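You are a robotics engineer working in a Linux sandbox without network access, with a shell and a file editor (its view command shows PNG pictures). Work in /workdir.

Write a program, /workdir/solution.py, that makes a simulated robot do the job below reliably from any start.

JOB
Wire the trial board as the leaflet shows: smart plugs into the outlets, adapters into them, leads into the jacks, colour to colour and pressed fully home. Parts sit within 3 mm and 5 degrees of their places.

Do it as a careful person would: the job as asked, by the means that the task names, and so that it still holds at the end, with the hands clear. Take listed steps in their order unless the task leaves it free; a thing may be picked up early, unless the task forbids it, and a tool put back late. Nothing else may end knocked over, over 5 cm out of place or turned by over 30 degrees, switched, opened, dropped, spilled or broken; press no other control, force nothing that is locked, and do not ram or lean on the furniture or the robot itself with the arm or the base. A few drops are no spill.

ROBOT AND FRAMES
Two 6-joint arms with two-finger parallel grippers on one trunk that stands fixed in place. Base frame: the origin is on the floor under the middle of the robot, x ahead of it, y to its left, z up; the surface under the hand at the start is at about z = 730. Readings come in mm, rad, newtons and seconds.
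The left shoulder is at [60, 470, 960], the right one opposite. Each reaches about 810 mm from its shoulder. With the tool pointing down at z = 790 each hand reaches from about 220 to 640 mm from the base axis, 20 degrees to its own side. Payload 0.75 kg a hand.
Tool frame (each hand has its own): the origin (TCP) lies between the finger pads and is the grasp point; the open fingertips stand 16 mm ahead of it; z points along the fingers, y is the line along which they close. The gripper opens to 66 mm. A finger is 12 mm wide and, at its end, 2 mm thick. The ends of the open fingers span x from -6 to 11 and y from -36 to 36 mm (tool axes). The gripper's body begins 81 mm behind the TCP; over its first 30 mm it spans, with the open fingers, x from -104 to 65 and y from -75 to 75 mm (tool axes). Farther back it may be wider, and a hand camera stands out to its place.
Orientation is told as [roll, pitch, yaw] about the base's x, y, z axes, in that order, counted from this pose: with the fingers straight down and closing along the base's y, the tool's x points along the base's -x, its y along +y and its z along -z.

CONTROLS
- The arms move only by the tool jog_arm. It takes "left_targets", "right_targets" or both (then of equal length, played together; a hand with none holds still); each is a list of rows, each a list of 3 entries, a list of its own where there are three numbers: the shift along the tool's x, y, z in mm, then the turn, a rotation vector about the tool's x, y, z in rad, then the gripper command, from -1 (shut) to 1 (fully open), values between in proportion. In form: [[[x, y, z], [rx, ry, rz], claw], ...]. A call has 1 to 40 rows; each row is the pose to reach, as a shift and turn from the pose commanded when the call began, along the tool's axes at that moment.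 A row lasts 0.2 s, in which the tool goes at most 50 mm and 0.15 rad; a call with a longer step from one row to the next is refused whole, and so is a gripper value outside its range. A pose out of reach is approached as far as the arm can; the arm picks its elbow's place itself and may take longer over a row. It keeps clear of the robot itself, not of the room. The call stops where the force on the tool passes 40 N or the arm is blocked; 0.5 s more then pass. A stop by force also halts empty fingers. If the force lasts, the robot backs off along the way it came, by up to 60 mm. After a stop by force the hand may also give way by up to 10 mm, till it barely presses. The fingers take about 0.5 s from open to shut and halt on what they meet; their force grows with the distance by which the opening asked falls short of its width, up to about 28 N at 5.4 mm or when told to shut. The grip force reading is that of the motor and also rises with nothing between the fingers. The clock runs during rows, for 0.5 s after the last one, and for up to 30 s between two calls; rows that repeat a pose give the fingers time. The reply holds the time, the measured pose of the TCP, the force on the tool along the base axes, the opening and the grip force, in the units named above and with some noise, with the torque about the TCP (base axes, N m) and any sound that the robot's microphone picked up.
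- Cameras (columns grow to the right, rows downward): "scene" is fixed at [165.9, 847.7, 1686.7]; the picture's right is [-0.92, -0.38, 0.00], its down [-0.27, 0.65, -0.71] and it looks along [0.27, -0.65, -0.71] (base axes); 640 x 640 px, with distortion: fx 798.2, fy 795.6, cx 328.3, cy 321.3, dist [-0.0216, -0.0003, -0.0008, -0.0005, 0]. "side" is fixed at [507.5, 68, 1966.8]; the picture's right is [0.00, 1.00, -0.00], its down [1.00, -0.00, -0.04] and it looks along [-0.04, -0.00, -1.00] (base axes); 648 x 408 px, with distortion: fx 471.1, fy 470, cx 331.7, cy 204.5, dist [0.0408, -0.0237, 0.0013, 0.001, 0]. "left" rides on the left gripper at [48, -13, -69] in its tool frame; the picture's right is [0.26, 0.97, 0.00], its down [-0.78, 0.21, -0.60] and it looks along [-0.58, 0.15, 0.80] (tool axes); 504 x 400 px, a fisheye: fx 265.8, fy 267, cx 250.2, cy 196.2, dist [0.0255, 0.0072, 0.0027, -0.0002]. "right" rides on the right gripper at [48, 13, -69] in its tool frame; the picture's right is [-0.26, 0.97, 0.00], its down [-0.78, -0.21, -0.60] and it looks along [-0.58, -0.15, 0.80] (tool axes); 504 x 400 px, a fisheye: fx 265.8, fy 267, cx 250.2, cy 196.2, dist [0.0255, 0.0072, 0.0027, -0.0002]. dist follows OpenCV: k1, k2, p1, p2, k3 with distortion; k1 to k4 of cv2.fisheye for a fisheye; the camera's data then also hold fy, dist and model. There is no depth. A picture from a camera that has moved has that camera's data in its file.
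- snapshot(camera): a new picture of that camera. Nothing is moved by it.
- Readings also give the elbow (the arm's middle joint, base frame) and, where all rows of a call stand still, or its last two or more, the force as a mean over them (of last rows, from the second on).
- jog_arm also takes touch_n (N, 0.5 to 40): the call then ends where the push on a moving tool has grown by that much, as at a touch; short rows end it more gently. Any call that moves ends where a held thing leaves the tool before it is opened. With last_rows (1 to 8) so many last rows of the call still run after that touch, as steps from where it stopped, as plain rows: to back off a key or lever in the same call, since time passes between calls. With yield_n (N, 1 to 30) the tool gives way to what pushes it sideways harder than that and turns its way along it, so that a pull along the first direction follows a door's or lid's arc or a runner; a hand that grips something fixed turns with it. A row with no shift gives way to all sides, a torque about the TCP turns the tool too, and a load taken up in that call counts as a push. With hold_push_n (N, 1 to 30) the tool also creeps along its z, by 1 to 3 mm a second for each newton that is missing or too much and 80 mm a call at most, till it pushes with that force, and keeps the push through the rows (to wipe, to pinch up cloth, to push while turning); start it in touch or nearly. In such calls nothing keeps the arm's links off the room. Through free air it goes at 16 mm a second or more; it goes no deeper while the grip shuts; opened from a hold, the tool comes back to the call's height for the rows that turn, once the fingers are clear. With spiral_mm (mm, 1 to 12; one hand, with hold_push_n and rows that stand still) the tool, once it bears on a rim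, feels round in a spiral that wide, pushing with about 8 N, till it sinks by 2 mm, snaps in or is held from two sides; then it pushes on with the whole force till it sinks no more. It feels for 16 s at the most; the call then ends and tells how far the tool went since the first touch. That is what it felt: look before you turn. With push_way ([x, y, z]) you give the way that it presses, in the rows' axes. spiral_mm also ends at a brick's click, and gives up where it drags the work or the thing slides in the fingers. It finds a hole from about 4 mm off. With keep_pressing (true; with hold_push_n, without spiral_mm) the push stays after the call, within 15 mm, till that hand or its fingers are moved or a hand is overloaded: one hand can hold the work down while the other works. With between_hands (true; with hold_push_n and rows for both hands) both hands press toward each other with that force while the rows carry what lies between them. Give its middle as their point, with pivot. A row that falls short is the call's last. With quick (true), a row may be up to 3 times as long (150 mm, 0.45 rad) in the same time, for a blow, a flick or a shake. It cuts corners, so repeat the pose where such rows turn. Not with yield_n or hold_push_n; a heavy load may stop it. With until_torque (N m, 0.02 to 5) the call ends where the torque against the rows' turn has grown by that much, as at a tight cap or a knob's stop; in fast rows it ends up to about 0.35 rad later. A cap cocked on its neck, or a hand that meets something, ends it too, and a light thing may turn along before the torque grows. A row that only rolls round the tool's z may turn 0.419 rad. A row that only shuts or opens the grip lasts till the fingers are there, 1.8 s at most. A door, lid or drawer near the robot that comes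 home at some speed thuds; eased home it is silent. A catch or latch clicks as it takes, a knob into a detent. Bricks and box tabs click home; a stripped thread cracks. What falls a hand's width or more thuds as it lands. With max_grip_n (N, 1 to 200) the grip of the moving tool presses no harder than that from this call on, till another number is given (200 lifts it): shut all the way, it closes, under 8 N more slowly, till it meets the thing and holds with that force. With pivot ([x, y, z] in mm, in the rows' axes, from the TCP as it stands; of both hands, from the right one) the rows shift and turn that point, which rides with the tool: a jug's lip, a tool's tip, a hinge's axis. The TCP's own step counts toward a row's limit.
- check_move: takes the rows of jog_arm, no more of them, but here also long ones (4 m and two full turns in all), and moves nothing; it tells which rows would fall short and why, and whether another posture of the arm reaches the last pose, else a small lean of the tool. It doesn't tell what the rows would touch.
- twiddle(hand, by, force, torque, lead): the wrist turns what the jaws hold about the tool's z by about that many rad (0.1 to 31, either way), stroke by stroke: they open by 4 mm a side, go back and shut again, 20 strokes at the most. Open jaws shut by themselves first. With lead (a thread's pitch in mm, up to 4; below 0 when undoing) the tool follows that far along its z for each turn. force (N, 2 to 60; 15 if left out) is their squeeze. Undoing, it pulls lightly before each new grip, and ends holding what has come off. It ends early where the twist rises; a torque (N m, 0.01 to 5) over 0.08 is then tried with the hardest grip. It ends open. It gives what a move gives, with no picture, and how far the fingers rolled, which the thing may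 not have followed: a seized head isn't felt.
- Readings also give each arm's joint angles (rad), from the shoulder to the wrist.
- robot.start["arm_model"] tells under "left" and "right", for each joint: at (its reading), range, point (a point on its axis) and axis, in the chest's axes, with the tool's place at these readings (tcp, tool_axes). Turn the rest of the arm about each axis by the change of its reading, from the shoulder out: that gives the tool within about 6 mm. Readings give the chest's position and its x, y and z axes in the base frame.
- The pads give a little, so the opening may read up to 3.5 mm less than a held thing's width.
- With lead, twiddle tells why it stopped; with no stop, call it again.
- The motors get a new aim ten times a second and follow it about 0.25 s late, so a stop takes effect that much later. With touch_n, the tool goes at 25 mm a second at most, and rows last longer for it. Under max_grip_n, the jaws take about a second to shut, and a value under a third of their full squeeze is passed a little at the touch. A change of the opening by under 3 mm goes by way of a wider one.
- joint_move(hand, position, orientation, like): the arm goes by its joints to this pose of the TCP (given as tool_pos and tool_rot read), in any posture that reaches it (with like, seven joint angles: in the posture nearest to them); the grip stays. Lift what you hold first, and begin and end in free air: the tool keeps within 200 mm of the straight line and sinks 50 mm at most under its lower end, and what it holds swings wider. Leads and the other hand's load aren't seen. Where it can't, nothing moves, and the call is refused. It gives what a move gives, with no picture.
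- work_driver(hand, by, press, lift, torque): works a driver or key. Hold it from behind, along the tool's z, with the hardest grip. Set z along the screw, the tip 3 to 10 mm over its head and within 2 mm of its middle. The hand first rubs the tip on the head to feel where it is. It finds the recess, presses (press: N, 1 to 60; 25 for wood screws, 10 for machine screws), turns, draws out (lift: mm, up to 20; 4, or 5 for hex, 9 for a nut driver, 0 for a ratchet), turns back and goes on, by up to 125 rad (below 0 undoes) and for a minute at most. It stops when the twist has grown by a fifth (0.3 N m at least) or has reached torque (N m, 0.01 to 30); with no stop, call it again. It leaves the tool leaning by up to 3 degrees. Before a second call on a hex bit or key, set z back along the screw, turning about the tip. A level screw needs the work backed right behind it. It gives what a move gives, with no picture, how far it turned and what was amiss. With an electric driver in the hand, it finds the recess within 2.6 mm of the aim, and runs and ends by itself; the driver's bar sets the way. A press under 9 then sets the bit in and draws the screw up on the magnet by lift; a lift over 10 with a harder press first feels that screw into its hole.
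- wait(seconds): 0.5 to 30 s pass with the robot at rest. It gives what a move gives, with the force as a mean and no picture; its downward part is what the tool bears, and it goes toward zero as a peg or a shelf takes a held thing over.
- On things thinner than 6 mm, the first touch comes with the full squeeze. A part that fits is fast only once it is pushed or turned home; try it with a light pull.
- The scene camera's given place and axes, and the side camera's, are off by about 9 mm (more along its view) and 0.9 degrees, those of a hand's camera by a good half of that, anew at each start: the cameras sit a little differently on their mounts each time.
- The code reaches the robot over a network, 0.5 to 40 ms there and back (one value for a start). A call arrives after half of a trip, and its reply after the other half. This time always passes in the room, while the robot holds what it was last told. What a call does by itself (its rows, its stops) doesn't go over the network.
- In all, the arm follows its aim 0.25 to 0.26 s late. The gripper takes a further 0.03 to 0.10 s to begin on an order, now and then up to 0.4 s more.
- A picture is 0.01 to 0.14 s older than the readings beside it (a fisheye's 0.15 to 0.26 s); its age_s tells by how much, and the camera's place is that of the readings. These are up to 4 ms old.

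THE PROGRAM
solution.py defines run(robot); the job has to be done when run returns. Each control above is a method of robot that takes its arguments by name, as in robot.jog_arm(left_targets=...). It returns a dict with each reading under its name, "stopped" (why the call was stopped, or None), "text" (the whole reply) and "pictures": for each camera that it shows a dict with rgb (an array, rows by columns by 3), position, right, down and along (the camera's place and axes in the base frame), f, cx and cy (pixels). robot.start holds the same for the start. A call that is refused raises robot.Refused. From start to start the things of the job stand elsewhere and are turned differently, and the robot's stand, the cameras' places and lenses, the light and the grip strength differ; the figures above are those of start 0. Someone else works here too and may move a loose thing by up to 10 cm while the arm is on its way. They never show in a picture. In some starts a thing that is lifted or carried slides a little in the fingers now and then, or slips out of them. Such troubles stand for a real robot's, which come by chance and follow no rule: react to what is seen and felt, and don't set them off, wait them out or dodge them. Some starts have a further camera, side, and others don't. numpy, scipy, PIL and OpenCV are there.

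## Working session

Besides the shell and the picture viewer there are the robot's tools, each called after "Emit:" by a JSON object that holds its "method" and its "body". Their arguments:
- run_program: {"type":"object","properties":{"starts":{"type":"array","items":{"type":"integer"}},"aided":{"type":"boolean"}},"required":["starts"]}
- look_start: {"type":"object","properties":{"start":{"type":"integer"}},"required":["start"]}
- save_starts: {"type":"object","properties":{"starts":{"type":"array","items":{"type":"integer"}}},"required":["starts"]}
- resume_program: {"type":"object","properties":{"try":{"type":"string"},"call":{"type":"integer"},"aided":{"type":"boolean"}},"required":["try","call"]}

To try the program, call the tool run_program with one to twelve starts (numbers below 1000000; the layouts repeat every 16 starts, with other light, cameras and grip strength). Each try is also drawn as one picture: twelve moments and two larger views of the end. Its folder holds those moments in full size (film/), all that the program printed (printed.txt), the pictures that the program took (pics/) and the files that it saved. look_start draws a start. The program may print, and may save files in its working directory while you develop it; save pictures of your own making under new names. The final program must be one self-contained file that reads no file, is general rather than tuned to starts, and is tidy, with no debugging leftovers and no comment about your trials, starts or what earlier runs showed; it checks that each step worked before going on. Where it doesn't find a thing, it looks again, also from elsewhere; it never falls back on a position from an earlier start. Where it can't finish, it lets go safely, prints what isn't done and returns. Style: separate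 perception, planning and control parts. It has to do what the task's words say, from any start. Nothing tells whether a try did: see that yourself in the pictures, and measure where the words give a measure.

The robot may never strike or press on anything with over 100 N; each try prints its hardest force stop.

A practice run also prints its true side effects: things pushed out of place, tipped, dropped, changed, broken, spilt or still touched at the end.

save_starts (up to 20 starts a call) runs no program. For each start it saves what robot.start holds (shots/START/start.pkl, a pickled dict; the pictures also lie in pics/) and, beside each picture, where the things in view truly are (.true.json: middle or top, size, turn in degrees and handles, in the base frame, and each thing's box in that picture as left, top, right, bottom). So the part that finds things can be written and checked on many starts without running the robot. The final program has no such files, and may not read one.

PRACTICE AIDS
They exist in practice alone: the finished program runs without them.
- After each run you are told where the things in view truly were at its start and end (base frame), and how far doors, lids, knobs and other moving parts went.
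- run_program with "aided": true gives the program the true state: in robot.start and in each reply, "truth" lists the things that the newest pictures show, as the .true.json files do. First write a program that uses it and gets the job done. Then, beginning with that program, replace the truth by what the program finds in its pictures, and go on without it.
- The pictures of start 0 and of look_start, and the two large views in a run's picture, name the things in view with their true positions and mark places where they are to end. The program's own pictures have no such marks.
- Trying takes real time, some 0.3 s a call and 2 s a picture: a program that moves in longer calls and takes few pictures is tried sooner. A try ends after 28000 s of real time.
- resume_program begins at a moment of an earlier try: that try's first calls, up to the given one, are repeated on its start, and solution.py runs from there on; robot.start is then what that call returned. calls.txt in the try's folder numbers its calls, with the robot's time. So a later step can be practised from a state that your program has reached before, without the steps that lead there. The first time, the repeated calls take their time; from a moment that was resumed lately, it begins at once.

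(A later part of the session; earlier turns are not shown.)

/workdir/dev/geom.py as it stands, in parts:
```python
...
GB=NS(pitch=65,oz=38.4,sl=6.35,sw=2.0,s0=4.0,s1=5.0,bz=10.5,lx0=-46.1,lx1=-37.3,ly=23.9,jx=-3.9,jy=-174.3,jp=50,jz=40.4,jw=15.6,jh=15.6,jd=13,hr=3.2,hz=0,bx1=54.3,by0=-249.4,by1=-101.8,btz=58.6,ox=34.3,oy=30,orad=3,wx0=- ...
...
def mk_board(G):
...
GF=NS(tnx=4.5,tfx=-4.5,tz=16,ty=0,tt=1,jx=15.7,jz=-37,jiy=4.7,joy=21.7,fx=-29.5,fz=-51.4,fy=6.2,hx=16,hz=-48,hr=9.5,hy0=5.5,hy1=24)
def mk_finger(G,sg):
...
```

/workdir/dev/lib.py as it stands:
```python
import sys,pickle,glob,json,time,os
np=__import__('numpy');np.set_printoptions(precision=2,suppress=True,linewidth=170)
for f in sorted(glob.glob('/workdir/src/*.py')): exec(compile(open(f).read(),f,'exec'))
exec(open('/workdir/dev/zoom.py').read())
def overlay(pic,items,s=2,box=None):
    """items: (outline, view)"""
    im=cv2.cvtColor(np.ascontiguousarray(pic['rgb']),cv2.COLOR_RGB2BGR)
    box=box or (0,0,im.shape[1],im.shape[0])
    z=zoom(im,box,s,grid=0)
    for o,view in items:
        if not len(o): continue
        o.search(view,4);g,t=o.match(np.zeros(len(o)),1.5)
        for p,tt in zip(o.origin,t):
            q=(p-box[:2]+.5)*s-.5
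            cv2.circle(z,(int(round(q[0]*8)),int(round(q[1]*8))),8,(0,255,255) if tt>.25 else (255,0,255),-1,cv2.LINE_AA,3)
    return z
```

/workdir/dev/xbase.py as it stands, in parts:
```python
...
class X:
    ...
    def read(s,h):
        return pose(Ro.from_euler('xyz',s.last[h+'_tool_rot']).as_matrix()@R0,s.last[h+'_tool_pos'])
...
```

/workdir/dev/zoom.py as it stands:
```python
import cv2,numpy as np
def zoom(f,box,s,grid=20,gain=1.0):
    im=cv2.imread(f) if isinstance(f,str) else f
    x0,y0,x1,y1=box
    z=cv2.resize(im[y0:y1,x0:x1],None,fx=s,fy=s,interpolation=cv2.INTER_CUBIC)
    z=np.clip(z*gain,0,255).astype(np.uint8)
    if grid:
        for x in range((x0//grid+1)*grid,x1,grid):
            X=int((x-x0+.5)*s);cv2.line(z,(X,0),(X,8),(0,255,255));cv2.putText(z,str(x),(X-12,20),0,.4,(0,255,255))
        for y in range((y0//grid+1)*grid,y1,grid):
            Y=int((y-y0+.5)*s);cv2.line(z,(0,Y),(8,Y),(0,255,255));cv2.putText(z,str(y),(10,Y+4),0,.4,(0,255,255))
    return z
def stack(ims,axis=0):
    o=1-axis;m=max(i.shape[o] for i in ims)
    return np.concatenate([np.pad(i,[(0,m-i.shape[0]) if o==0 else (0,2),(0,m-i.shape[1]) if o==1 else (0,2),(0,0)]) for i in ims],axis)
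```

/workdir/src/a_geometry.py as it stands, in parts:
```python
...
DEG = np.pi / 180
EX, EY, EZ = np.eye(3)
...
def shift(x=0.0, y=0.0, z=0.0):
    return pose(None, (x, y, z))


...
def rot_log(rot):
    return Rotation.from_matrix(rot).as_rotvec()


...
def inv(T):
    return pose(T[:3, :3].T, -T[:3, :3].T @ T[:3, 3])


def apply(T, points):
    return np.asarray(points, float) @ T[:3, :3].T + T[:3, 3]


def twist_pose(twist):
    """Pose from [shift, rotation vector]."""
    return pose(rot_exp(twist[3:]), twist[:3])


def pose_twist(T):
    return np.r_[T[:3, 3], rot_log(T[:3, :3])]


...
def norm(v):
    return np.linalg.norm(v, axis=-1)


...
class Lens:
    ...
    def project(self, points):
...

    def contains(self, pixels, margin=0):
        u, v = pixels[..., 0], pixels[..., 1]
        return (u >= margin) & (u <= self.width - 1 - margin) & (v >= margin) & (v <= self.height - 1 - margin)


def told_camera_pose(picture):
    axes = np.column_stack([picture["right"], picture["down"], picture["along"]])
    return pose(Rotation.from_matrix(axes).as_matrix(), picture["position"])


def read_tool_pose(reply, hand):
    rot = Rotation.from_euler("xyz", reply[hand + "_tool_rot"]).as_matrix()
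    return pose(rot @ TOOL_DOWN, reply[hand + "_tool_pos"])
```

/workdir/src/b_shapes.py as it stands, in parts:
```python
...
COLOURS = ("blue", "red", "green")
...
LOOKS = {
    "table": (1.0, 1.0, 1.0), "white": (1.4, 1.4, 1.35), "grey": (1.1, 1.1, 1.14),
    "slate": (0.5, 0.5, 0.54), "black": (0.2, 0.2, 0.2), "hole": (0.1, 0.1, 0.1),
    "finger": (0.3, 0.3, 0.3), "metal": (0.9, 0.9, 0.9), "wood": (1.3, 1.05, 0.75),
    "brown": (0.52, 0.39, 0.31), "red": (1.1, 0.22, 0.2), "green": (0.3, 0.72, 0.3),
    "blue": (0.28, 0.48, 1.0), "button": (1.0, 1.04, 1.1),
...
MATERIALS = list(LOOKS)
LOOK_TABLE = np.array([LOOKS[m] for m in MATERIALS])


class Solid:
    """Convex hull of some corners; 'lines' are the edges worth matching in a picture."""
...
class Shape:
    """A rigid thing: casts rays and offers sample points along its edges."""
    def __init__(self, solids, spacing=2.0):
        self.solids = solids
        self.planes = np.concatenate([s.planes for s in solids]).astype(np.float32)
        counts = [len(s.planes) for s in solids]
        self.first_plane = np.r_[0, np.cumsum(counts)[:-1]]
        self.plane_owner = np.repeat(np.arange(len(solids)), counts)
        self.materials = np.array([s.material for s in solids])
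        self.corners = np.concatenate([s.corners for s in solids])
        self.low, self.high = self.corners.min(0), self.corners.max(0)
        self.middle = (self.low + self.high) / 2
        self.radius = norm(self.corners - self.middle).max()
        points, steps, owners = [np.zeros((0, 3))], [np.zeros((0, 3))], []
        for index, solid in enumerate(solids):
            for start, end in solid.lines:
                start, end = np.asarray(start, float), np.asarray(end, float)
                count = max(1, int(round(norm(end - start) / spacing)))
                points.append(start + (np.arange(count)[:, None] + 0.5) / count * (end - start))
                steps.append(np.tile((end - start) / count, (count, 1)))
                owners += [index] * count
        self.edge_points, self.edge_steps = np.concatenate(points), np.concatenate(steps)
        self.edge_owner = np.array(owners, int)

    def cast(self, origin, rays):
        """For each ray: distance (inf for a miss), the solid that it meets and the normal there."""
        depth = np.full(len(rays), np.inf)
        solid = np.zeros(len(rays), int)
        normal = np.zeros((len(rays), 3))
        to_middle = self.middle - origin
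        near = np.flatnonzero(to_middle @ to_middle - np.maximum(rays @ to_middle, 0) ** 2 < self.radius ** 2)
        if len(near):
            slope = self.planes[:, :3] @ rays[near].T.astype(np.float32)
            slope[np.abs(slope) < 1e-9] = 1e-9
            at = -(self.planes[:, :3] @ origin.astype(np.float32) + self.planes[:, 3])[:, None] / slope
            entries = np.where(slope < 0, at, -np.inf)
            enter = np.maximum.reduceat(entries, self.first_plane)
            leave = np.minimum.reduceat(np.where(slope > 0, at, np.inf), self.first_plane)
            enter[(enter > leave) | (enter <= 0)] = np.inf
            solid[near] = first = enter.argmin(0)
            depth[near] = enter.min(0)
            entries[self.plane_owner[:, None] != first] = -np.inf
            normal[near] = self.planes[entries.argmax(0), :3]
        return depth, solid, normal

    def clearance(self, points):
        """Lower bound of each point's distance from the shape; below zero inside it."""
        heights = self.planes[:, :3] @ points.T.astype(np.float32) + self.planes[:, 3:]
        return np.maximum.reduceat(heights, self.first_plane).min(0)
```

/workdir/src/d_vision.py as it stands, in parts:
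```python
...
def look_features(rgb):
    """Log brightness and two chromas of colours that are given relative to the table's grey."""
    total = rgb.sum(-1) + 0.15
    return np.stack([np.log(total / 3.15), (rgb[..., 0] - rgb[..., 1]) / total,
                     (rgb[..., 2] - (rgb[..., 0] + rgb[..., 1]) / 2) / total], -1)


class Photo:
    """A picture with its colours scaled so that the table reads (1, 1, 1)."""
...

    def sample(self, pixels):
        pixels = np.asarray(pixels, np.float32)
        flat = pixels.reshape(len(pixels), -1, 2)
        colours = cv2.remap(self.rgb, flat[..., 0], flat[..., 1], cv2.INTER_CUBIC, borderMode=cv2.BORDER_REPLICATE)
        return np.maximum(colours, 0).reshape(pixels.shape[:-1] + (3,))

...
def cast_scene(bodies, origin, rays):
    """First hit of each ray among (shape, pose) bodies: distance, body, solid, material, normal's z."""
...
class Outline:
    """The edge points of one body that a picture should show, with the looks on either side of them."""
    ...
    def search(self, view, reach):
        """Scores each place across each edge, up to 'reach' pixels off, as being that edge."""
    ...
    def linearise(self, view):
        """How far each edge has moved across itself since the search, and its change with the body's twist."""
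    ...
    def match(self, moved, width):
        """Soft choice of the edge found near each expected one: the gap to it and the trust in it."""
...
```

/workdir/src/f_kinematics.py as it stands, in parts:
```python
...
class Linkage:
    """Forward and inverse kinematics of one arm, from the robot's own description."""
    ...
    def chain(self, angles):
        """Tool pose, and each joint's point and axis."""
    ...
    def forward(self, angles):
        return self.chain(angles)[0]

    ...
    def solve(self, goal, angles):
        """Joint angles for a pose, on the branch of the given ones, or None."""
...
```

View /workdir/v/a.png

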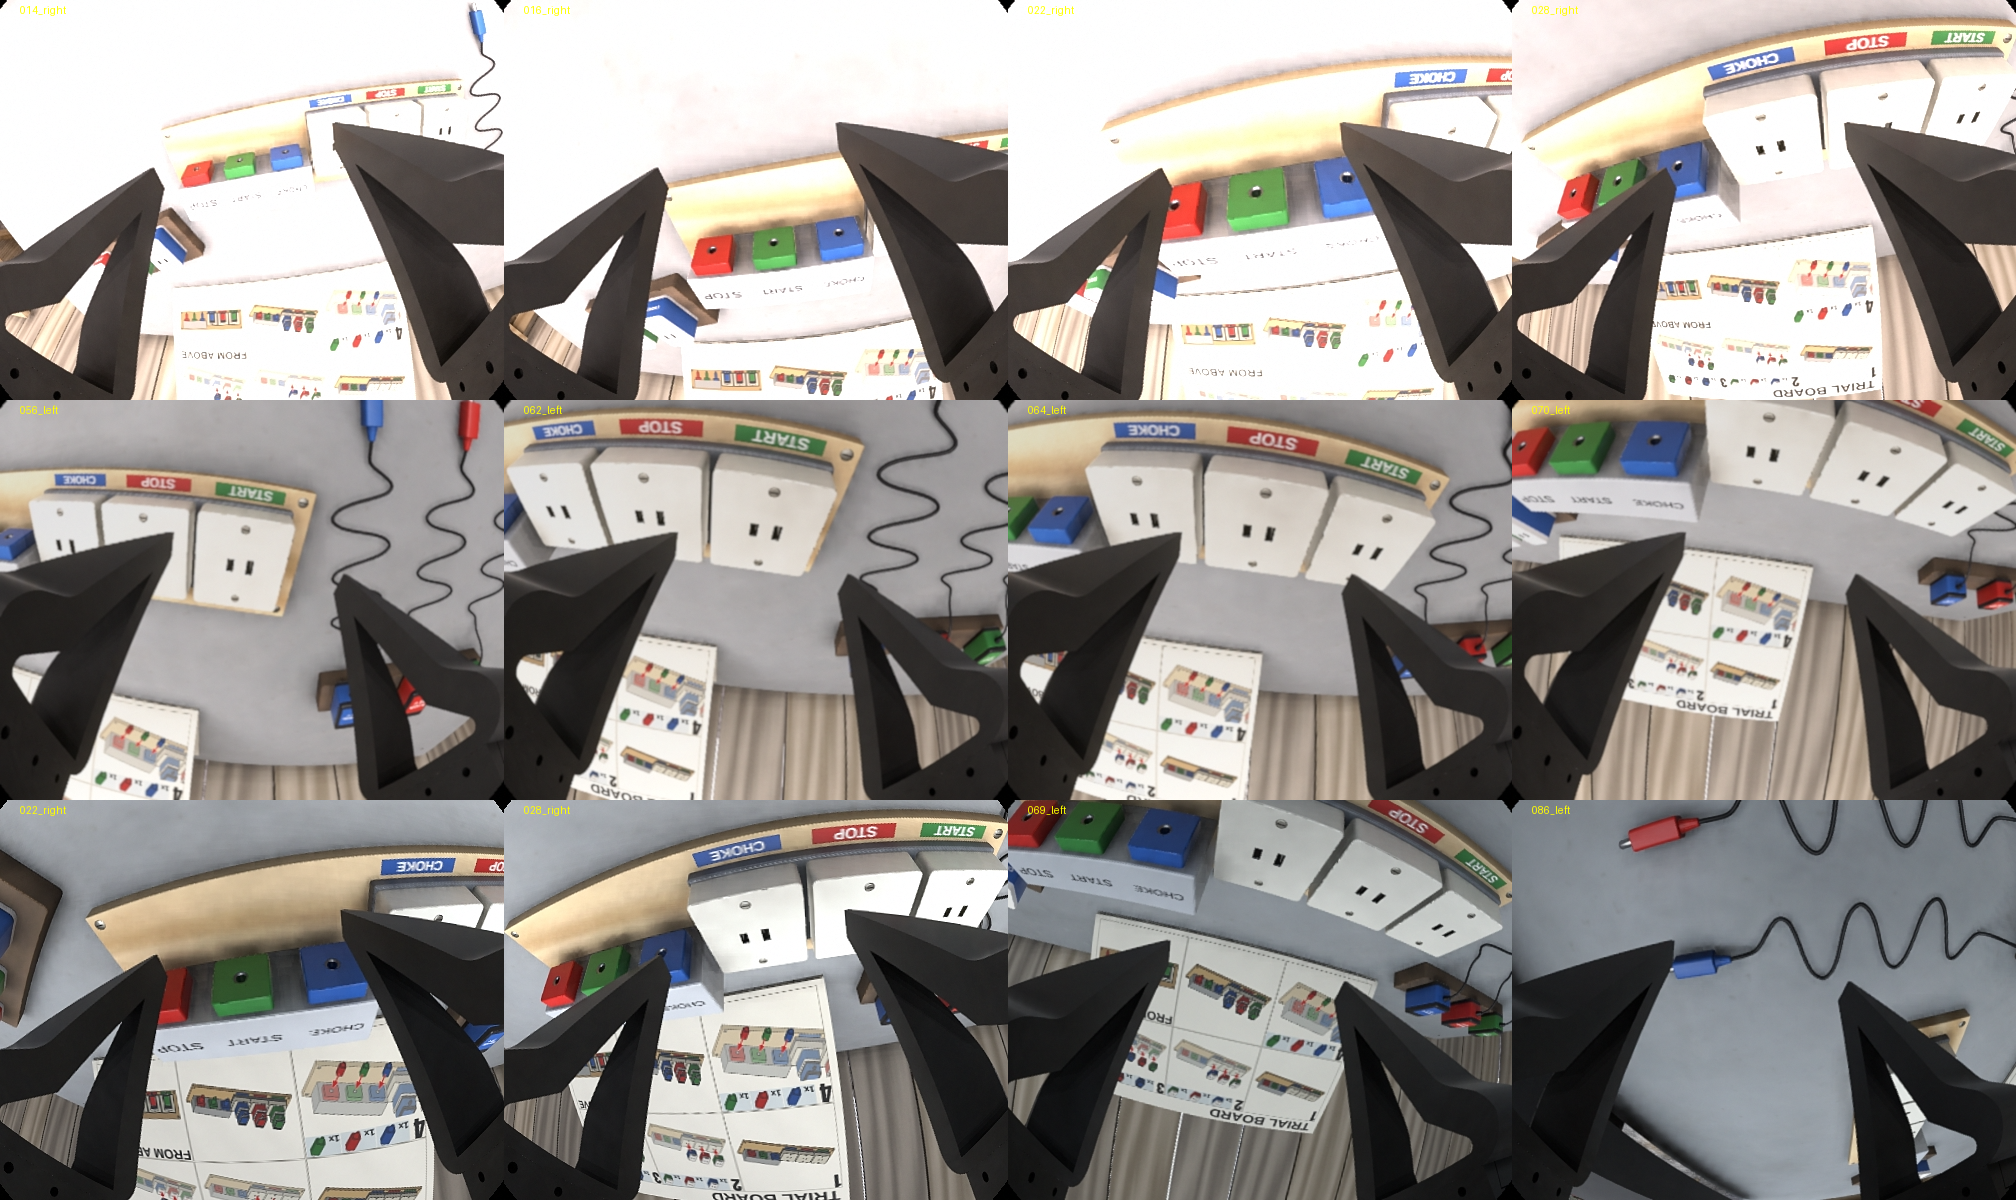

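```bash
cd /workdir && python3 - <<'EOF'
s=open('src/b_shapes.py').read()
s=s.replace('''        self.edge_owner = np.array(owners, int)
''','''        self.edge_owner = np.array(owners, int)
        self._skin = None

    def skin(self):
        """Sample points on the outer faces: places, normals, areas and materials."""
        if self._skin is None:
            random = np.random.default_rng(1)
            parts = []
            for solid in self.solids:
                if MATERIALS[solid.material] not in TELLING:
                    continue
                hull = ConvexHull(solid.corners)
                triangles = solid.corners[hull.simplices]
                areas = norm(np.cross(triangles[:, 1] - triangles[:, 0], triangles[:, 2] - triangles[:, 0]))
                count = int(np.clip(hull.area ** 0.5 * 1.2, 8, 110))
                chosen = np.searchsorted(np.cumsum(areas) / areas.sum(), (np.arange(count) + 0.5) / count)
                places = (random.dirichlet((1, 1, 1), count)[:, :, None] * triangles[chosen]).sum(1)
                normals = hull.equations[chosen, :3]
                bare = self.clearance(places + 0.02 * normals) > 0
                parts.append((places[bare], normals[bare], np.full(bare.sum(), hull.area / count),
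                              np.full(bare.sum(), solid.material)))
            self._skin = [np.concatenate(column) for column in zip(*parts)]
        return self._skin
''')
s=s.replace('''LOOK_TABLE = np.array([LOOKS[m] for m in MATERIALS])
''','''LOOK_TABLE = np.array([LOOKS[m] for m in MATERIALS])
# Materials that can be told from the table by a single pixel.
TELLING = COLOURS + ("white", "black", "hole", "wood", "brown")
''')
open('src/b_shapes.py','w').write(s)
s=open('src/d_vision.py').read()
s=s.replace('''    def sample(self, pixels):''','''        self.hidden = np.zeros(rgb.shape[:2], bool)
        self._evidence = None

    def evidence(self):
        """For each material and pixel, from -1 to 1: how much the pixel speaks for that material."""
        if self._evidence is None:
            def ramp(value, low, high):
                return np.clip((value - low) / (high - low), 0, 1)

            r, g, b = np.moveaxis(self.rgb, -1, 0)
            top = self.rgb.max(-1) + 0.06
            level = self.rgb.mean(-1)
            shares = {"red": ramp((r - np.maximum(g, b)) / top, 0.3, 0.45),
                      "green": ramp((g - np.maximum(r, b)) / top, 0.12, 0.26),
                      "blue": ramp((b - np.maximum(r, g)) / top, 0.15, 0.28)}
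            coloured = np.max(list(shares.values()), 0)
            warm = ramp((r - b) / top, 0.08, 0.2) * (1 - coloured)
            plain = 1 - np.maximum(coloured, warm)
            maps = {colour: 2 * share - 1 for colour, share in shares.items()}
            maps["white"] = 0.5 * (plain * (ramp(level, 0.3, 0.55) + ramp(level, 1.08, 1.25)) - 1)
            maps["black"] = 0.5 * (2 * (1 - coloured) * (1 - 0.5 * warm) * ramp(level, 0.5, 0.3) - 1)
            maps["hole"] = 2 * ramp(level, 0.7, 0.3) - 1
            maps["wood"] = 0.2 * (2 * warm * ramp(level, 0.25, 0.4) - 1)
            maps["brown"] = 0.3 * (2 * warm * ramp(level, 0.85, 0.65) - 1)
            self._evidence = np.zeros((len(MATERIALS),) + level.shape, np.float32)
            for name, value in maps.items():
                self._evidence[MATERIALS.index(name)] = value * ~self.hidden
        return self._evidence

    def hide(self, camera, bodies):
        """Marks the pixels that these bodies cover as telling nothing."""
        rays = self.lens.coarse_rays()
        depth = cast_scene(bodies, camera[:3, 3], rays.reshape(-1, 3) @ camera[:3, :3].T)[0]
        covered = cv2.dilate(np.isfinite(depth).reshape(rays.shape[:2]).astype(np.uint8), np.ones((2, 2)))
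        self.hidden |= cv2.resize(covered, self.hidden.shape[::-1], interpolation=cv2.INTER_NEAREST) > 0
        self._evidence = None

    def sample(self, pixels):''').replace('''0.6)

        self.hidden''','''0.6)
        self.hidden''')
s+='''def support(photo, camera, shape, poses):
    """For many poses of a shape: the evidence for it, and its area, both in pixels."""
    points, normals, areas, materials = shape.skin()
    evidence, lens = photo.evidence(), photo.lens
    scores, sizes = [], []
    for first in range(0, len(poses), 500):
        views = (inv(camera) @ poses[first:first + 500]).astype(np.float32)
        turned = views[:, :3, :3].transpose(0, 2, 1)
        places = points.astype(np.float32) @ turned + views[:, None, :3, 3]
        facing = -((normals.astype(np.float32) @ turned) * places).sum(-1)
        pixels = lens.project(places)
        inside = lens.contains(pixels) & (places[..., 2] > 0)
        size = np.maximum(facing, 0) * inside * areas * lens.focal[0] ** 2 / np.maximum(norm(places), 20) ** 3
        u, v = np.moveaxis(np.rint(np.where(inside[..., None], pixels, 0)).astype(int), -1, 0)
        scores.append((size * evidence[materials, v, u]).sum(1))
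        sizes.append(size.sum(1))
    return np.concatenate(scores), np.concatenate(sizes)


def twist_poses(twists):
    poses = np.tile(np.eye(4), (len(twists), 1, 1))
    poses[:, :3, :3], poses[:, :3, 3] = Rotation.from_rotvec(twists[:, 3:]).as_matrix(), twists[:, :3]
    return poses


def spread(shifts, turns):
    """Covariance of a twist, from its deviations in mm and degrees."""
    return np.diag(np.r_[np.broadcast_to(shifts, 3), np.broadcast_to(turns, 3) * DEG] ** 2)


def adjoint(T):
    """Carries a twist from the axes of T to the axes that T is given in."""
    A = np.zeros((6, 6))
    A[:3, :3] = A[3:, 3:] = T[:3, :3]
    A[:3, 3:] = np.cross(T[:3, 3], T[:3, :3].T).T
    return A


def carry_spread(covariance, source, target):
    """Covariance of a twist in the axes of 'source', restated in the axes of 'target'."""
    A = adjoint(inv(target) @ source)
    return A @ covariance @ A.T


def coarse_fit(photo, camera, shape, guess, covariance, draws=600, rounds=6):
    """Random search around a guess for the pose with the most evidence."""
    random = np.random.default_rng(2)
    root = np.linalg.cholesky(covariance + 1e-12 * np.eye(6))
    mean, scatter = np.zeros(6), 1.5 * np.eye(6)
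    for _ in range(rounds):
        draw = mean + random.standard_normal((draws, 6)) @ np.linalg.cholesky(scatter).T
        score, size = support(photo, camera, shape, guess @ twist_poses(draw @ root.T))
        best = draw[np.argsort(0.004 * size.mean() * (draw ** 2).sum(1) - score)[:max(12, draws // 25)]]
        mean, scatter = best.mean(0), np.cov(best.T) + 0.08 * scatter
    return guess @ twist_pose(root @ mean)


class Fit:
    """Pose of one body that puts its edges on those of a picture, given a guess and its covariance."""

    EDGE_ERROR = 0.8

    def __init__(self, photo, camera, bodies, index, covariance, start=None, reaches=(9, 4, 3)):
        shape, guess = bodies[index]
        bodies = list(bodies)
        prior = np.linalg.inv(covariance)
        T = guess if start is None else start
        self.quality, self.count, self.information = 0.0, 0.0, np.zeros((6, 6))
        for reach in reaches:
            bodies[index] = (shape, T)
            self.outline = outline = Outline(photo, camera, bodies, index)
            if len(outline) < 8:
                break
            outline.search(inv(camera) @ T, reach)
            for width in np.array([0.6, 0.45, 0.3, 0.25]) * reach:
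                moved, slopes = outline.linearise(inv(camera) @ T)
                gaps, trust = outline.match(moved, width)
                weight = outline.weight * trust / self.EDGE_ERROR ** 2
                self.information = slopes.T @ (weight[:, None] * slopes)
                pull = slopes.T @ (weight * gaps) - prior @ pose_twist(inv(guess) @ T)
                T = T @ twist_pose(np.linalg.solve(self.information + prior, pull))
            trust = outline.match(outline.linearise(inv(camera) @ T)[0], 2.0)[1]
            self.count = outline.weight.sum()
            self.quality = (outline.weight * np.minimum(trust / 0.3, 1)).sum() / self.count
        self.pose = T
        self.covariance = np.linalg.inv(self.information + prior)
        offset = pose_twist(inv(guess) @ T)
        self.surprise = offset @ prior @ offset


'''
open('src/d_vision.py','w').write(s)
s=open('src/a_geometry.py').read()
s=s.replace('''    def contains(self''','''    def coarse_rays(self):
        """Rays through every fourth pixel."""
        u, v = np.meshgrid(np.arange(1.5, self.width, 4), np.arange(1.5, self.height, 4))
        return self.rays(np.stack([u, v], -1))

    def contains(self''')
open('src/a_geometry.py','w').write(s)
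EOF
cat > dev/c1.py <<'EOF'
# fit fingers (hand-eye) and board in all exploration pictures
exec(open('dev/lib.py').read());exec(open('dev/geom.py').read())
board=mk_board(GB);F=[mk_finger(GF,s) for s in (1,-1)]
def fingers(gap):
    return Shape([Solid(apply(shift(y=sg*gap/2),so.corners),'finger',[(a+EY*sg*gap/2,b+EY*sg*gap/2) for a,b in so.lines]) for sg,f in zip((1,-1),F) for so in f.solids],1.0)
if __name__=='__main__':
  D=[];B=shift(494,38,730);FO=fingers(66)
  for run in ['runs/003_start0']+sorted(glob.glob('runs/005*')):
    L=pickle.load(open(run+'/log.pkl','rb'));s=L['start']
    for h in('right','left'):
        X0=inv(read_tool_pose(s,h))@told_camera_pose(s['pictures'][h])
        P=[];last=s
        for e in L['log']:
            if e['name']=='note':continue
            if e['name']!='snapshot': last=e['reply']
            elif e['kw']['camera']==h and last[h+'_finger_gap']>60: P.append((e['reply']['pictures'][h],last))
        f=Fit(Photo(P[0][0]),np.eye(4),[(FO,inv(X0))],0,carry_spread(spread(6,.6),np.eye(4),inv(X0)),reaches=(30,15,6,3));X=inv(f.pose)
        print(run,h,'hand-eye',X[:3,3],rot_log(X0[:3,:3].T@X[:3,:3])/DEG,round(f.quality,2))
        out=[]
        for pic,r in P:
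            ph=Photo(pic);Tr=told_camera_pose(pic)@inv(X0);C=Tr@X
            ph.hide(C,[(FO,Tr)])
            cov=carry_spread(spread(14,2.5),Tr,B)
            if support(ph,C,board,B[None])[1][0]<5000: continue
            t=time.time();g=coarse_fit(ph,C,board,B,cov);t=time.time()-t
            f=Fit(ph,C,[(board,B),(FO,Tr)],0,cov,g)
            out.append(f'{f.quality:.2f}')
            D.append(dict(run=run,hand=h,pic=pic,reply=last,X=X,X0=X0,read=Tr,C=B@inv(f.pose)@C,q=f.quality,n=f.count,angles=r[h+'_joint angles'],start={k:v for k,v in s.items() if k!='pictures'}))
        print('   ',' '.join(out),round(t,2))
  for d in D: d.pop('reply')
  pickle.dump(D,open('dev/boardviews.pkl','wb'))
EOF
python3 dev/c1.py
```

```text
runs/003_start0 right hand-eye [ 46.46  13.65 -75.99] [ 0.27 -0.4  -0.35] 0.98
    0.72 0.73 0.70 0.77 0.76 0.61 0.65 0.61 0.36 0.6
runs/003_start0 left hand-eye [ 48.61 -15.72 -70.97] [ 0.27  0.33 -0.39] 0.97
    0.26 0.46 0.85 0.83 0.5
runs/005_start11 right hand-eye [ 40.11  14.86 -68.42] [ 1.01 -0.42  0.15] 0.97
    0.57 0.80 0.76 0.81 0.70 0.54 0.49 0.42 0.76 0.48 0.75 0.36 0.48
runs/005_start11 left hand-eye [ 45.11 -15.29 -71.18] [ 0.74 -0.08 -0.07] 1.0
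    0.00 0.73 0.76 0.81 0.80 0.70 0.65 0.75 0.99 0.75 0.97 0.00 0.44
runs/005_start14 right hand-eye [ 42.55  16.11 -72.84] [ 0.11 -0.09  0.48] 0.99
    0.72 0.81 0.82 0.84 0.87 0.63 0.67 0.74 0.81 0.75 0.81 0.68 0.58
runs/005_start14 left hand-eye [ 47.94 -13.07 -68.4 ] [ 0.51  0.27 -0.04] 1.0
    0.00 0.79 0.85 0.88 0.83 0.76 0.74 0.79 0.87 0.81 0.80 0.87 0.47
runs/005_start5 right hand-eye [ 48.1   10.59 -75.96] [ 0.28 -0.36  0.34] 0.96
    0.74 0.81 0.81 0.85 0.82 0.66 0.70 0.77 0.80 0.70 0.76 0.70 0.45
runs/005_start5 left hand-eye [ 43.67 -16.59 -71.67] [ 0.4  -0.21 -0.07] 1.0
    0.00 0.74 0.78 0.86 0.80 0.73 0.71 0.77 1.00 0.78 1.00 0.87 0.49
runs/005_start9 right hand-eye [ 37.23  11.42 -67.75] [ 0.12 -0.27 -0.37] 0.94
    0.70 0.74 0.80 0.82 0.78 0.66 0.69 0.67 0.79 0.62 0.73 0.65 0.41
runs/005_start9 left hand-eye [ 41.03  -9.61 -64.67] [ 0.42  0.47 -0.03] 1.0
    0.00 0.66 0.74 0.78 0.75 0.72 0.64 0.72 1.00 0.72 0.86 0.11 0.41
```

```bash
cd /workdir && cat > dev/refine.py <<'EOF'
def refine(G,maker,views,fixed=(),iters=4,sig=2.0,bias=False,stats=None,quiet=False):
    """views: dicts with ph, C (camera), T (body pose), others, cov, arg"""
    keys=[k for k in G if k not in fixed];G0=dict(G)
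    for it in range(iters):
        H=np.eye(len(keys))/sig**2;b=np.array([G0[k]-G[k] for k in keys])/sig**2;cache={};rs=[];qs=[];bs=[]
        for v in views:
            a=v.get('arg',())
            if a not in cache:
                S=maker(G,*a);dP=[]
                for k in keys:
                    for e in (1e-3,-1e-3):
                        S2=maker(NS({**G,k:G[k]+e}),*a)
                        if len(S2.edge_points)==len(S.edge_points):break
                    dP.append((S2.edge_points-S.edge_points)/e)
                cache[a]=S,np.array(dP)
            S,dP=cache[a]
            f=Fit(v['ph'],v['C'],[(S,v.get('T0',v['T']))]+v['others'],0,v['cov'],v['T'],reaches=(4,3));v['T']=f.pose;v['q']=f.quality;o=f.outline;v['fit']=f
            if len(o)<10 or f.quality<.45: continue
            m,J=o.linearise(inv(v['C'])@f.pose);g,t=o.match(m,1.5 if it<2 else 1.);W=o.weight*t/.64
            JG=np.einsum('knj,nj->nk',dP[:,o.sample_index],J[:,:3])
            P=np.linalg.inv(v['cov']);pr=P@pose_twist(inv(v.get('T0',v['T']))@v['T'])
            if bias:
                p=o.origin+(m+g)[:,None]*o.normal
                la,lb=[v['ph'].sample((p+s*2*o.normal)[:,None])[:,0].mean(1) for s in(-1,1)]
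                J=np.c_[J,(lb-la)/(la+lb+.05)];P=np.pad(P,(0,1));P[6,6]=1;pr=np.r_[pr,0]
            A=np.linalg.inv(J.T@(W[:,None]*J)+P);Bm=J.T@(W[:,None]*JG)
            H+=JG.T@(W[:,None]*JG)-Bm.T@A@Bm;b+=JG.T@(W*g)-Bm.T@A@(J.T@(W*g)-pr)
            sol=A@(J.T@(W*g)-pr);bs.append(sol[-1]);v['beta']=sol[-1]
            rs.append(np.sqrt((W*(g-J@sol)**2).sum()/W.sum()));qs.append(f.quality)
            if stats is not None and it==iters-1 and v['ph'].grey.max()<215:
                for side,s in enumerate((-1,1)):
                    c=v['ph'].sample((o.origin+(m+s*2.3)[:,None]*o.normal)[:,None])[:,0]
                    stats.append(np.c_[o.materials[side],o.upward[side],c])
        d=np.linalg.solve(H,b)
        for k,x in zip(keys,d):G[k]=round(float(G[k]+x),3)
        print(it,'n',len(rs),'rms',round(np.mean(rs),3),'q',round(np.mean(qs),3),'step',np.abs(d).max().round(2), np.percentile(bs,[5,50,95]) if bias else '')
    print('NS('+','.join(f'{k}={v:.2f}' for k,v in G.items())+')')
def show_stats(stats):
    A=np.concatenate(stats)
    for m,name in enumerate(MATERIALS):
        for lab,sel in (('up',A[:,1]>.8),('side',abs(A[:,1])<.3)):
            c=A[(A[:,0]==m)&sel,2:]
            if len(c)>30:
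                F=look_features(c);print(f'{name:7}{lab:5}',len(c),np.median(c,0),'feat',np.median(F,0),'sd',(np.percentile(F,84,0)-np.percentile(F,16,0))/2)
EOF
cat > dev/c2.py <<'EOF'
exec(open('dev/c1.py').read().split("if __name__")[0]);exec(open('dev/refine.py').read())
D=[d for d in pickle.load(open('dev/boardviews.pkl','rb')) if d['q']>.55 and d['n']>150]
B=shift(494,38,730);FO=fingers(66)
V=[dict(ph=Photo(d['pic']),C=d['C'],T=B,others=[(FO,d['C']@inv(d['X']))],cov=spread(30,5)) for d in D]
st=[];refine(GB,mk_board,V,fixed=('pitch',),iters=4,bias=True,stats=st);show_stats(st)
for d,v in zip(D,V): d['C']=B@inv(v['T'])@v['C'];d['cov']=v['fit'].covariance
for r in sorted({(d['run'],d['hand']) for d in D}): print(r,np.median([v['beta'] for d,v in zip(D,V) if (d['run'],d['hand'])==r]).round(2))
pickle.dump(D,open('dev/boardviews2.pkl','wb'))
EOF
time python3 dev/c2.py
```

```text
0 n 85 rms 0.409 q 0.749 step 1.5 [-0.52  0.02  0.33]
1 n 85 rms 0.307 q 0.779 step 1.32 [-0.71 -0.18  0.13]
2 n 85 rms 0.238 q 0.784 step 0.61 [-0.68 -0.24  0.06]
3 n 85 rms 0.228 q 0.782 step 0.24 [-0.7  -0.29  0.01]
NS(pitch=65.00,oz=39.01,sl=6.36,sw=2.20,s0=4.50,s1=5.32,bz=11.42,lx0=-46.94,lx1=-37.34,ly=24.04,jx=-4.74,jy=-174.04,jp=50.00,jz=41.19,jw=15.57,jh=15.46,jd=12.04,hr=4.09,hz=0.20,bx1=51.79,by0=-247.43,by1=-100.69,btz=60.27,ox=33.88,oy=29.78,orad=2.68,wx0=-49.99,wx1=59.32,wy0=-264.67,wy1=109.45,px=35.22,py=96.47,pz=17.93)
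table  up    15798 [0.82 0.82 0.82] feat [-0.18 -0.    0.  ] sd [0.14 0.   0.01]
white  up    19148 [1.39 1.37 1.33] feat [ 0.29  0.01 -0.01] sd [0.07 0.   0.01]
white  side  10548 [0.88 0.85 0.79] feat [-0.17  0.01 -0.03] sd [0.28 0.01 0.01]
grey   up    3176 [1.21 1.22 1.25] feat [ 0.2  -0.    0.01] sd [0.08 0.   0.  ]
grey   side  10657 [0.53 0.53 0.53] feat [-0.58  0.   -0.  ] sd [0.34 0.02 0.03]
slate  up    1854 [0.46 0.46 0.46] feat [-0.71  0.   -0.  ] sd [0.4  0.01 0.02]
slate  side  3665 [0.45 0.43 0.43] feat [-0.77  0.01 -0.01] sd [0.21 0.02 0.02]
hole   up    3438 [0.34 0.33 0.3 ] feat [-1.03  0.01 -0.02] sd [0.59 0.01 0.02]
hole   side  1364 [0.36 0.33 0.32] feat [-0.96 -0.01 -0.02] sd [0.47 0.08 0.08]
wood   up    28373 [1.16 1.03 0.83] feat [ 0.01  0.04 -0.08] sd [0.22 0.01 0.02]
wood   side  13461 [0.72 0.62 0.49] feat [-0.46  0.05 -0.09] sd [0.18 0.01 0.01]
red    up    4050 [1.08 0.39 0.36] feat [-0.45  0.33 -0.18] sd [0.24 0.14 0.07]
red    side  2904 [0.78 0.26 0.21] feat [-0.8   0.34 -0.21] sd [0.34 0.07 0.03]
green  up    3863 [0.47 0.79 0.47] feat [-0.51 -0.16 -0.08] sd [0.22 0.08 0.03]
green  side  3585 [0.34 0.53 0.29] feat [-0.88 -0.13 -0.11] sd [0.3  0.05 0.02]
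blue   up    4517 [0.41 0.59 0.96] feat [-0.39 -0.07  0.21] sd [0.18 0.04 0.09]
blue   side  3905 [0.3  0.39 0.61] feat [-0.77 -0.06  0.18] sd [0.25 0.03 0.05]
('runs/003_start0', 'left') -0.22
('runs/003_start0', 'right') -0.42
('runs/005_start11', 'left') -0.54
('runs/005_start11', 'right') -0.6
('runs/005_start14', 'left') -0.19
('runs/005_start14', 'right') -0.14
('runs/005_start5', 'left') -0.34
('runs/005_start5', 'right') -0.18
('runs/005_start9', 'left') -0.56
('runs/005_start9', 'right') -0.08
real	1m28.125s
user	2m34.630s
sys	0m11.307s
```

```bash
cd /workdir && cat > dev/c3.py <<'EOF'
exec(open('dev/lib.py').read())
from scipy.optimize import least_squares
D=pickle.load(open('dev/boardviews2.pkl','rb'));B=shift(494,38,730)
for d in D:
    d['X']=shift(3.7,0,2)@d['X'];d['T']=d['C']@inv(d['X']);d['K']=Linkage(d['start'],d['hand']);d['qa']=d['K'].solve(d['read'],np.array(d['angles'])[d['K'].joints])
    T,P,A=d['K'].chain(d['qa'])
    # gravity torque proxies
    ms=[(1,(P[1]+P[2])/2,.8),(2,(P[2]+P[4])/2,.8),(5,P[4]+.4*(T[:3,3]-P[4]),.9)]
    d['g']=np.array([sum(np.cross(c-P[j],-EZ*m*9.81)@A[j]/1000 for l,c,m in ms if l>=j) for j in range(6)])
if len(sys.argv)>1:
  for d in D:
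    if d['run'].endswith(sys.argv[1]): print(d['hand'][0],d['read'][:3,3].round(),'dp',(d['T'][:3,3]-d['read'][:3,3]).round(1),'dr',(rot_log(d['T'][:3,:3]@d['read'][:3,:3].T)/DEG).round(1),'tool',(rot_log(d['read'][:3,:3].T@d['T'][:3,:3])/DEG).round(1),d['g'].round(1))
def fit(run,use):
    V=[d for d in D if d['run']==run];n=6+6+6+6+1
    def res(x,show=False):
        Bt=B@twist_pose(np.r_[x[0],x[1],0,0,0,x[2]]);r=[x[:3]/[50,50,.2]];E=[]
        for i,h in enumerate(('left','right')):
            p=x[3+n*i:][:n];r.append(p/np.r_[[.05]*6,[.01]*6,[3]*3,[.03]*3,[5]*3,[.02]*3,.02]/np.repeat([max(u,1e-4) for u in use],[6,6,6,6,1]))
            for d in V:
                if d['hand']!=h:continue
                T=twist_pose(p[18:24])@d['K'].forward(d['qa']+p[:6]+p[6:12]*d['g'])@twist_pose(p[12:18])
                M=inv(B)@d['T'];M[:3,3]*=1+p[24];M=Bt@M
                e=np.r_[M[:3,3]-T[:3,3],rot_log(M[:3,:3]@T[:3,:3].T)/DEG];E.append(e);r.append(e/[1,1,1,.3,.3,.3])
        return np.array(E) if show else np.concatenate(r)
    s=least_squares(res,np.zeros(3+2*n),x_scale='jac',max_nfev=12);return s.x,res(s.x,True),n
for run in sorted({d['run'] for d in D})[1:]:
    for use in ((1,0,0,0,0),(1,1,0,0,0),(1,1,1,0,0),(1,1,1,1,1)):
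        x,E,n=fit(run,use);print(run[-7:],use,'rms',E.std(0),'board',x[:2],(x[2]/DEG).round(1))
        if use==(1,1,1,0,0):
            for i in (0,1):p=x[3+n*i:][:n];print('      off',(p[:6]/DEG).round(1),'compl',(p[6:12]*1000).round(1),'tool',p[12:15].round(1),(p[15:18]/DEG).round(1))
    print('   scale',x[3+24],x[3+n+24])
EOF
time python3 dev/c3.py start14
```

```text
r [421. -99. 958.] dp [-12.5  10.4   2.8] dr [ 1.5 -0.5  0.9] tool [-1.5 -0.5 -0.9] [ 0.   8.3  3.8 -0.  -0.   0. ]
r [ 400. -130.  851.] dp [-11.6  11.    3.1] dr [ 1.6 -0.4  0.6] tool [-1.6 -0.4 -0.6] [ 0.   7.8  3.4  0.   0.  -0. ]
r [ 449. -130.  815.] dp [-12.6  11.2   2.4] dr [ 1.2 -0.   0.6] tool [-1.3 -0.  -0.3] [ 0.   8.   3.4  0.1  0.1 -0. ]
r [448. -34. 827.] dp [-14.1  11.4   2.2] dr [1.1 0.1 0.8] tool [-1.4  0.1 -0.3] [ 0.   9.   3.7  0.2  0.1 -0. ]
r [482.  19. 850.] dp [-16.6  10.4   1. ] dr [0.8 0.1 1. ] tool [-1.3  0.1 -0.2] [ 0.   9.6  3.9  0.4  0.1 -0. ]
r [478. -60. 857.] dp [-12.   10.8   2.8] dr [ 1.7 -0.5  0.6] tool [-0.8 -1.6 -0.5] [ 0.   9.4  3.8 -0.   0.1 -0. ]
r [ 499. -152.  880.] dp [-11.9  11.3   0.8] dr [2.  0.1 0.7] tool [ 0.1 -2.  -0.7] [ 0.   9.2  3.7  0.1 -0.1 -0. ]
r [ 447. -221.  840.] dp [-10.3   9.7   2.8] dr [ 1.3 -0.9  0.5] tool [-0.5 -1.5 -0.4] [ 0.   6.5  3.2 -0.   0.2 -0. ]
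r [401. -18. 870.] dp [-12.8  11.5   3.5] dr [ 1.3 -0.1  0.8] tool [-1.2  0.5 -0.8] [ 0.   9.3  3.8 -0.   0.   0. ]
r [521. -60. 901.] dp [-11.9   8.8   3.3] dr [ 1.3 -0.3  0.5] tool [-1.4 -0.3 -0. ] [ 0.   8.8  4.   0.1  0.3 -0. ]
r [378. -97. 880.] dp [-12.5  11.3   1. ] dr [ 1.8 -0.2  0.7] tool [-1.6 -0.5 -1.1] [ 0.   9.   3.5 -0.  -0.3 -0. ]
r [ 471. -201.  979.] dp [-11.8   9.8   2.8] dr [ 1.2 -0.8  0.6] tool [-1.1 -1.1 -0.3] [ 0.   6.7  4.   0.1  0.2 -0. ]
l [401.  99. 960.] dp [-13.3   7.9   2.4] dr [-1.9 -0.1  0.6] tool [ 1.9 -0.1 -0.6] [ 0.   8.   3.8 -0.  -0.   0. ]
l [470. 102. 849.] dp [-13.5   6.2   1.8] dr [-1.7 -0.3  0.8] tool [ 1.7 -0.3 -0.8] [ 0.   9.1  3.7 -0.  -0.   0. ]
l [480.  90. 831.] dp [-13.3   5.3   1.6] dr [-1.9 -0.2  0.7] tool [ 1.5 -0.2 -1.3] [ 0.   8.7  3.6  0.2  0.1 -0. ]
l [481.  28. 832.] dp [-14.2   6.3   2.5] dr [-1.9 -0.1  0.5] tool [ 1.6 -0.1 -1.2] [ 0.   9.5  3.9  0.2  0.1 -0. ]
l [478. -28. 859.] dp [-14.9   6.3   0.2] dr [-1.8  0.2  0.2] tool [ 1.2  0.2 -1.4] [ 0.   9.8  4.   0.4  0.1 -0. ]
l [421. 149. 849.] dp [-12.    4.1   1.9] dr [-2.1 -0.4  1.2] tool [ 0.8 -1.8 -1.4] [ 0.   7.3  3.4 -0.   0.1 -0. ]
l [402.  28. 859.] dp [-15.1   5.7   1.6] dr [-2.5  0.7  0.7] tool [ 0.8 -2.5 -0.6] [ 0.   9.6  3.7  0.1 -0.1  0. ]
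l [420.   2. 899.] dp [-11.8   7.8   3.9] dr [-1.7 -0.1  1.1] tool [ 1.2 -0.6 -1.5] [ 0.   8.4  3.9  0.   0.3 -0. ]
start11 (1, 0, 0, 0, 0) rms [0.79 0.66 0.67 0.16 0.34 0.11] board [  8.86 -11.8 ] -0.4
start11 (1, 1, 0, 0, 0) rms [0.72 0.63 0.54 0.16 0.34 0.11] board [  8.99 -12.17] -0.4
start11 (1, 1, 1, 0, 0) rms [0.57 0.64 0.54 0.13 0.27 0.09] board [  7.49 -10.83] -0.2
      off [ 0.  -0.   0.2  0.8 -0.  -4.7] compl [ 0.  -0.5  0.3  0.1 -1.9 -0. ] tool [0.4 0.5 0.4] [ 0.3 -0.4  1.7]
      off [-0.1  1.2 -1.5 -0.8  3.1 -1.3] compl [ 0.  -0.7  1.8  1.   3.2  0. ] tool [-0.5 -0.2 -1.8] [-0.2 -0.2 -0.5]
start11 (1, 1, 1, 1, 1) rms [0.43 0.46 0.44 0.12 0.24 0.1 ] board [  8.44 -17.76] -0.9
   scale 0.003114150213409326 0.006671466059338772
start14 (1, 0, 0, 0, 0) rms [0.76 1.   0.57 0.21 0.22 0.13] board [ 17.84 -10.14] -0.4
start14 (1, 1, 0, 0, 0) rms [0.68 0.93 0.52 0.21 0.23 0.13] board [ 18.14 -10.21] -0.5
start14 (1, 1, 1, 0, 0) rms [0.5  0.83 0.48 0.13 0.17 0.12] board [16.12 -8.8 ] -0.1
      off [-0.4  0.2 -0.8  1.3 -0.7  0. ] compl [-0.  -0.7  2.7  7.8 -5.2  0. ] tool [-0.8  0.1 -0.2] [ 0.2 -0.6 -0. ]
      off [-0.4  0.5 -0.7  0.9 -0.9 -0.8] compl [ 0.  -0.7  1.   5.8  0.6 -0. ] tool [-0.1 -0.7 -2. ] [-0.2 -0.3 -0.3]
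start14 (1, 1, 1, 1, 1) rms [0.46 0.51 0.38 0.09 0.13 0.12] board [23.16 -8.78] -0.2
   scale 0.0015042906368837076 -0.00010664145105094433
_start5 (1, 0, 0, 0, 0) rms [0.68 0.6  0.61 0.2  0.24 0.18] board [ 8.45 -9.99] -0.5
_start5 (1, 1, 0, 0, 0) rms [0.62 0.51 0.55 0.21 0.24 0.17] board [ 8.55 -9.72] -0.5
_start5 (1, 1, 1, 0, 0) rms [0.41 0.48 0.39 0.12 0.17 0.15] board [ 6.28 -8.33] -0.2
      off [ 0.3 -0.2 -0.3 -0.8  1.  -1.2] compl [ 0.  -0.   3.4  0.6 -3.9  0. ] tool [-0.6  0.4  0.1] [ 0.1 -0.6  0.4]
      off [-0.8  0.4 -0.   1.9  1.4  2.3] compl [ 0.  -0.8 -0.1  5.3  0.5 -0. ] tool [ 0.3 -0.3 -2.4] [-0.3 -0.3  0.8]
_start5 (1, 1, 1, 1, 1) rms [0.29 0.35 0.32 0.1  0.14 0.13] board [  9.96 -11.59] -0.0
   scale 0.002351714839069734 -0.002049668958902285
_start9 (1, 0, 0, 0, 0) rms [0.84 0.49 0.7  0.14 0.24 0.1 ] board [  8.54 -11.04] -0.2
_start9 (1, 1, 0, 0, 0) rms [0.75 0.38 0.57 0.15 0.25 0.09] board [  8.   -10.68] -0.2
_start9 (1, 1, 1, 0, 0) rms [0.38 0.44 0.44 0.1  0.15 0.09] board [ 6.98 -9.15] -0.1
      off [-0.8 -0.1 -0.8  1.9  1.  -1.9] compl [ 0.   0.2  4.4  0.8 -2.7 -0. ] tool [ 0.6  0.7 -1.3] [ 0.3 -0.4  0.7]
      off [ 0.8  0.8 -0.8 -2.3  1.8 -0.8] compl [-0.  -0.2  0.6  3.2  2.8  0. ] tool [-0.5  0.5 -2.2] [-0.1 -0.3 -0.3]
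_start9 (1, 1, 1, 1, 1) rms [0.33 0.4  0.44 0.1  0.14 0.09] board [  7.93 -11.9 ] -0.1
   scale 0.003167693258107265 -0.0013611108540306596
real	1m44.151s
user	2m0.343s
sys	0m0.204s
```

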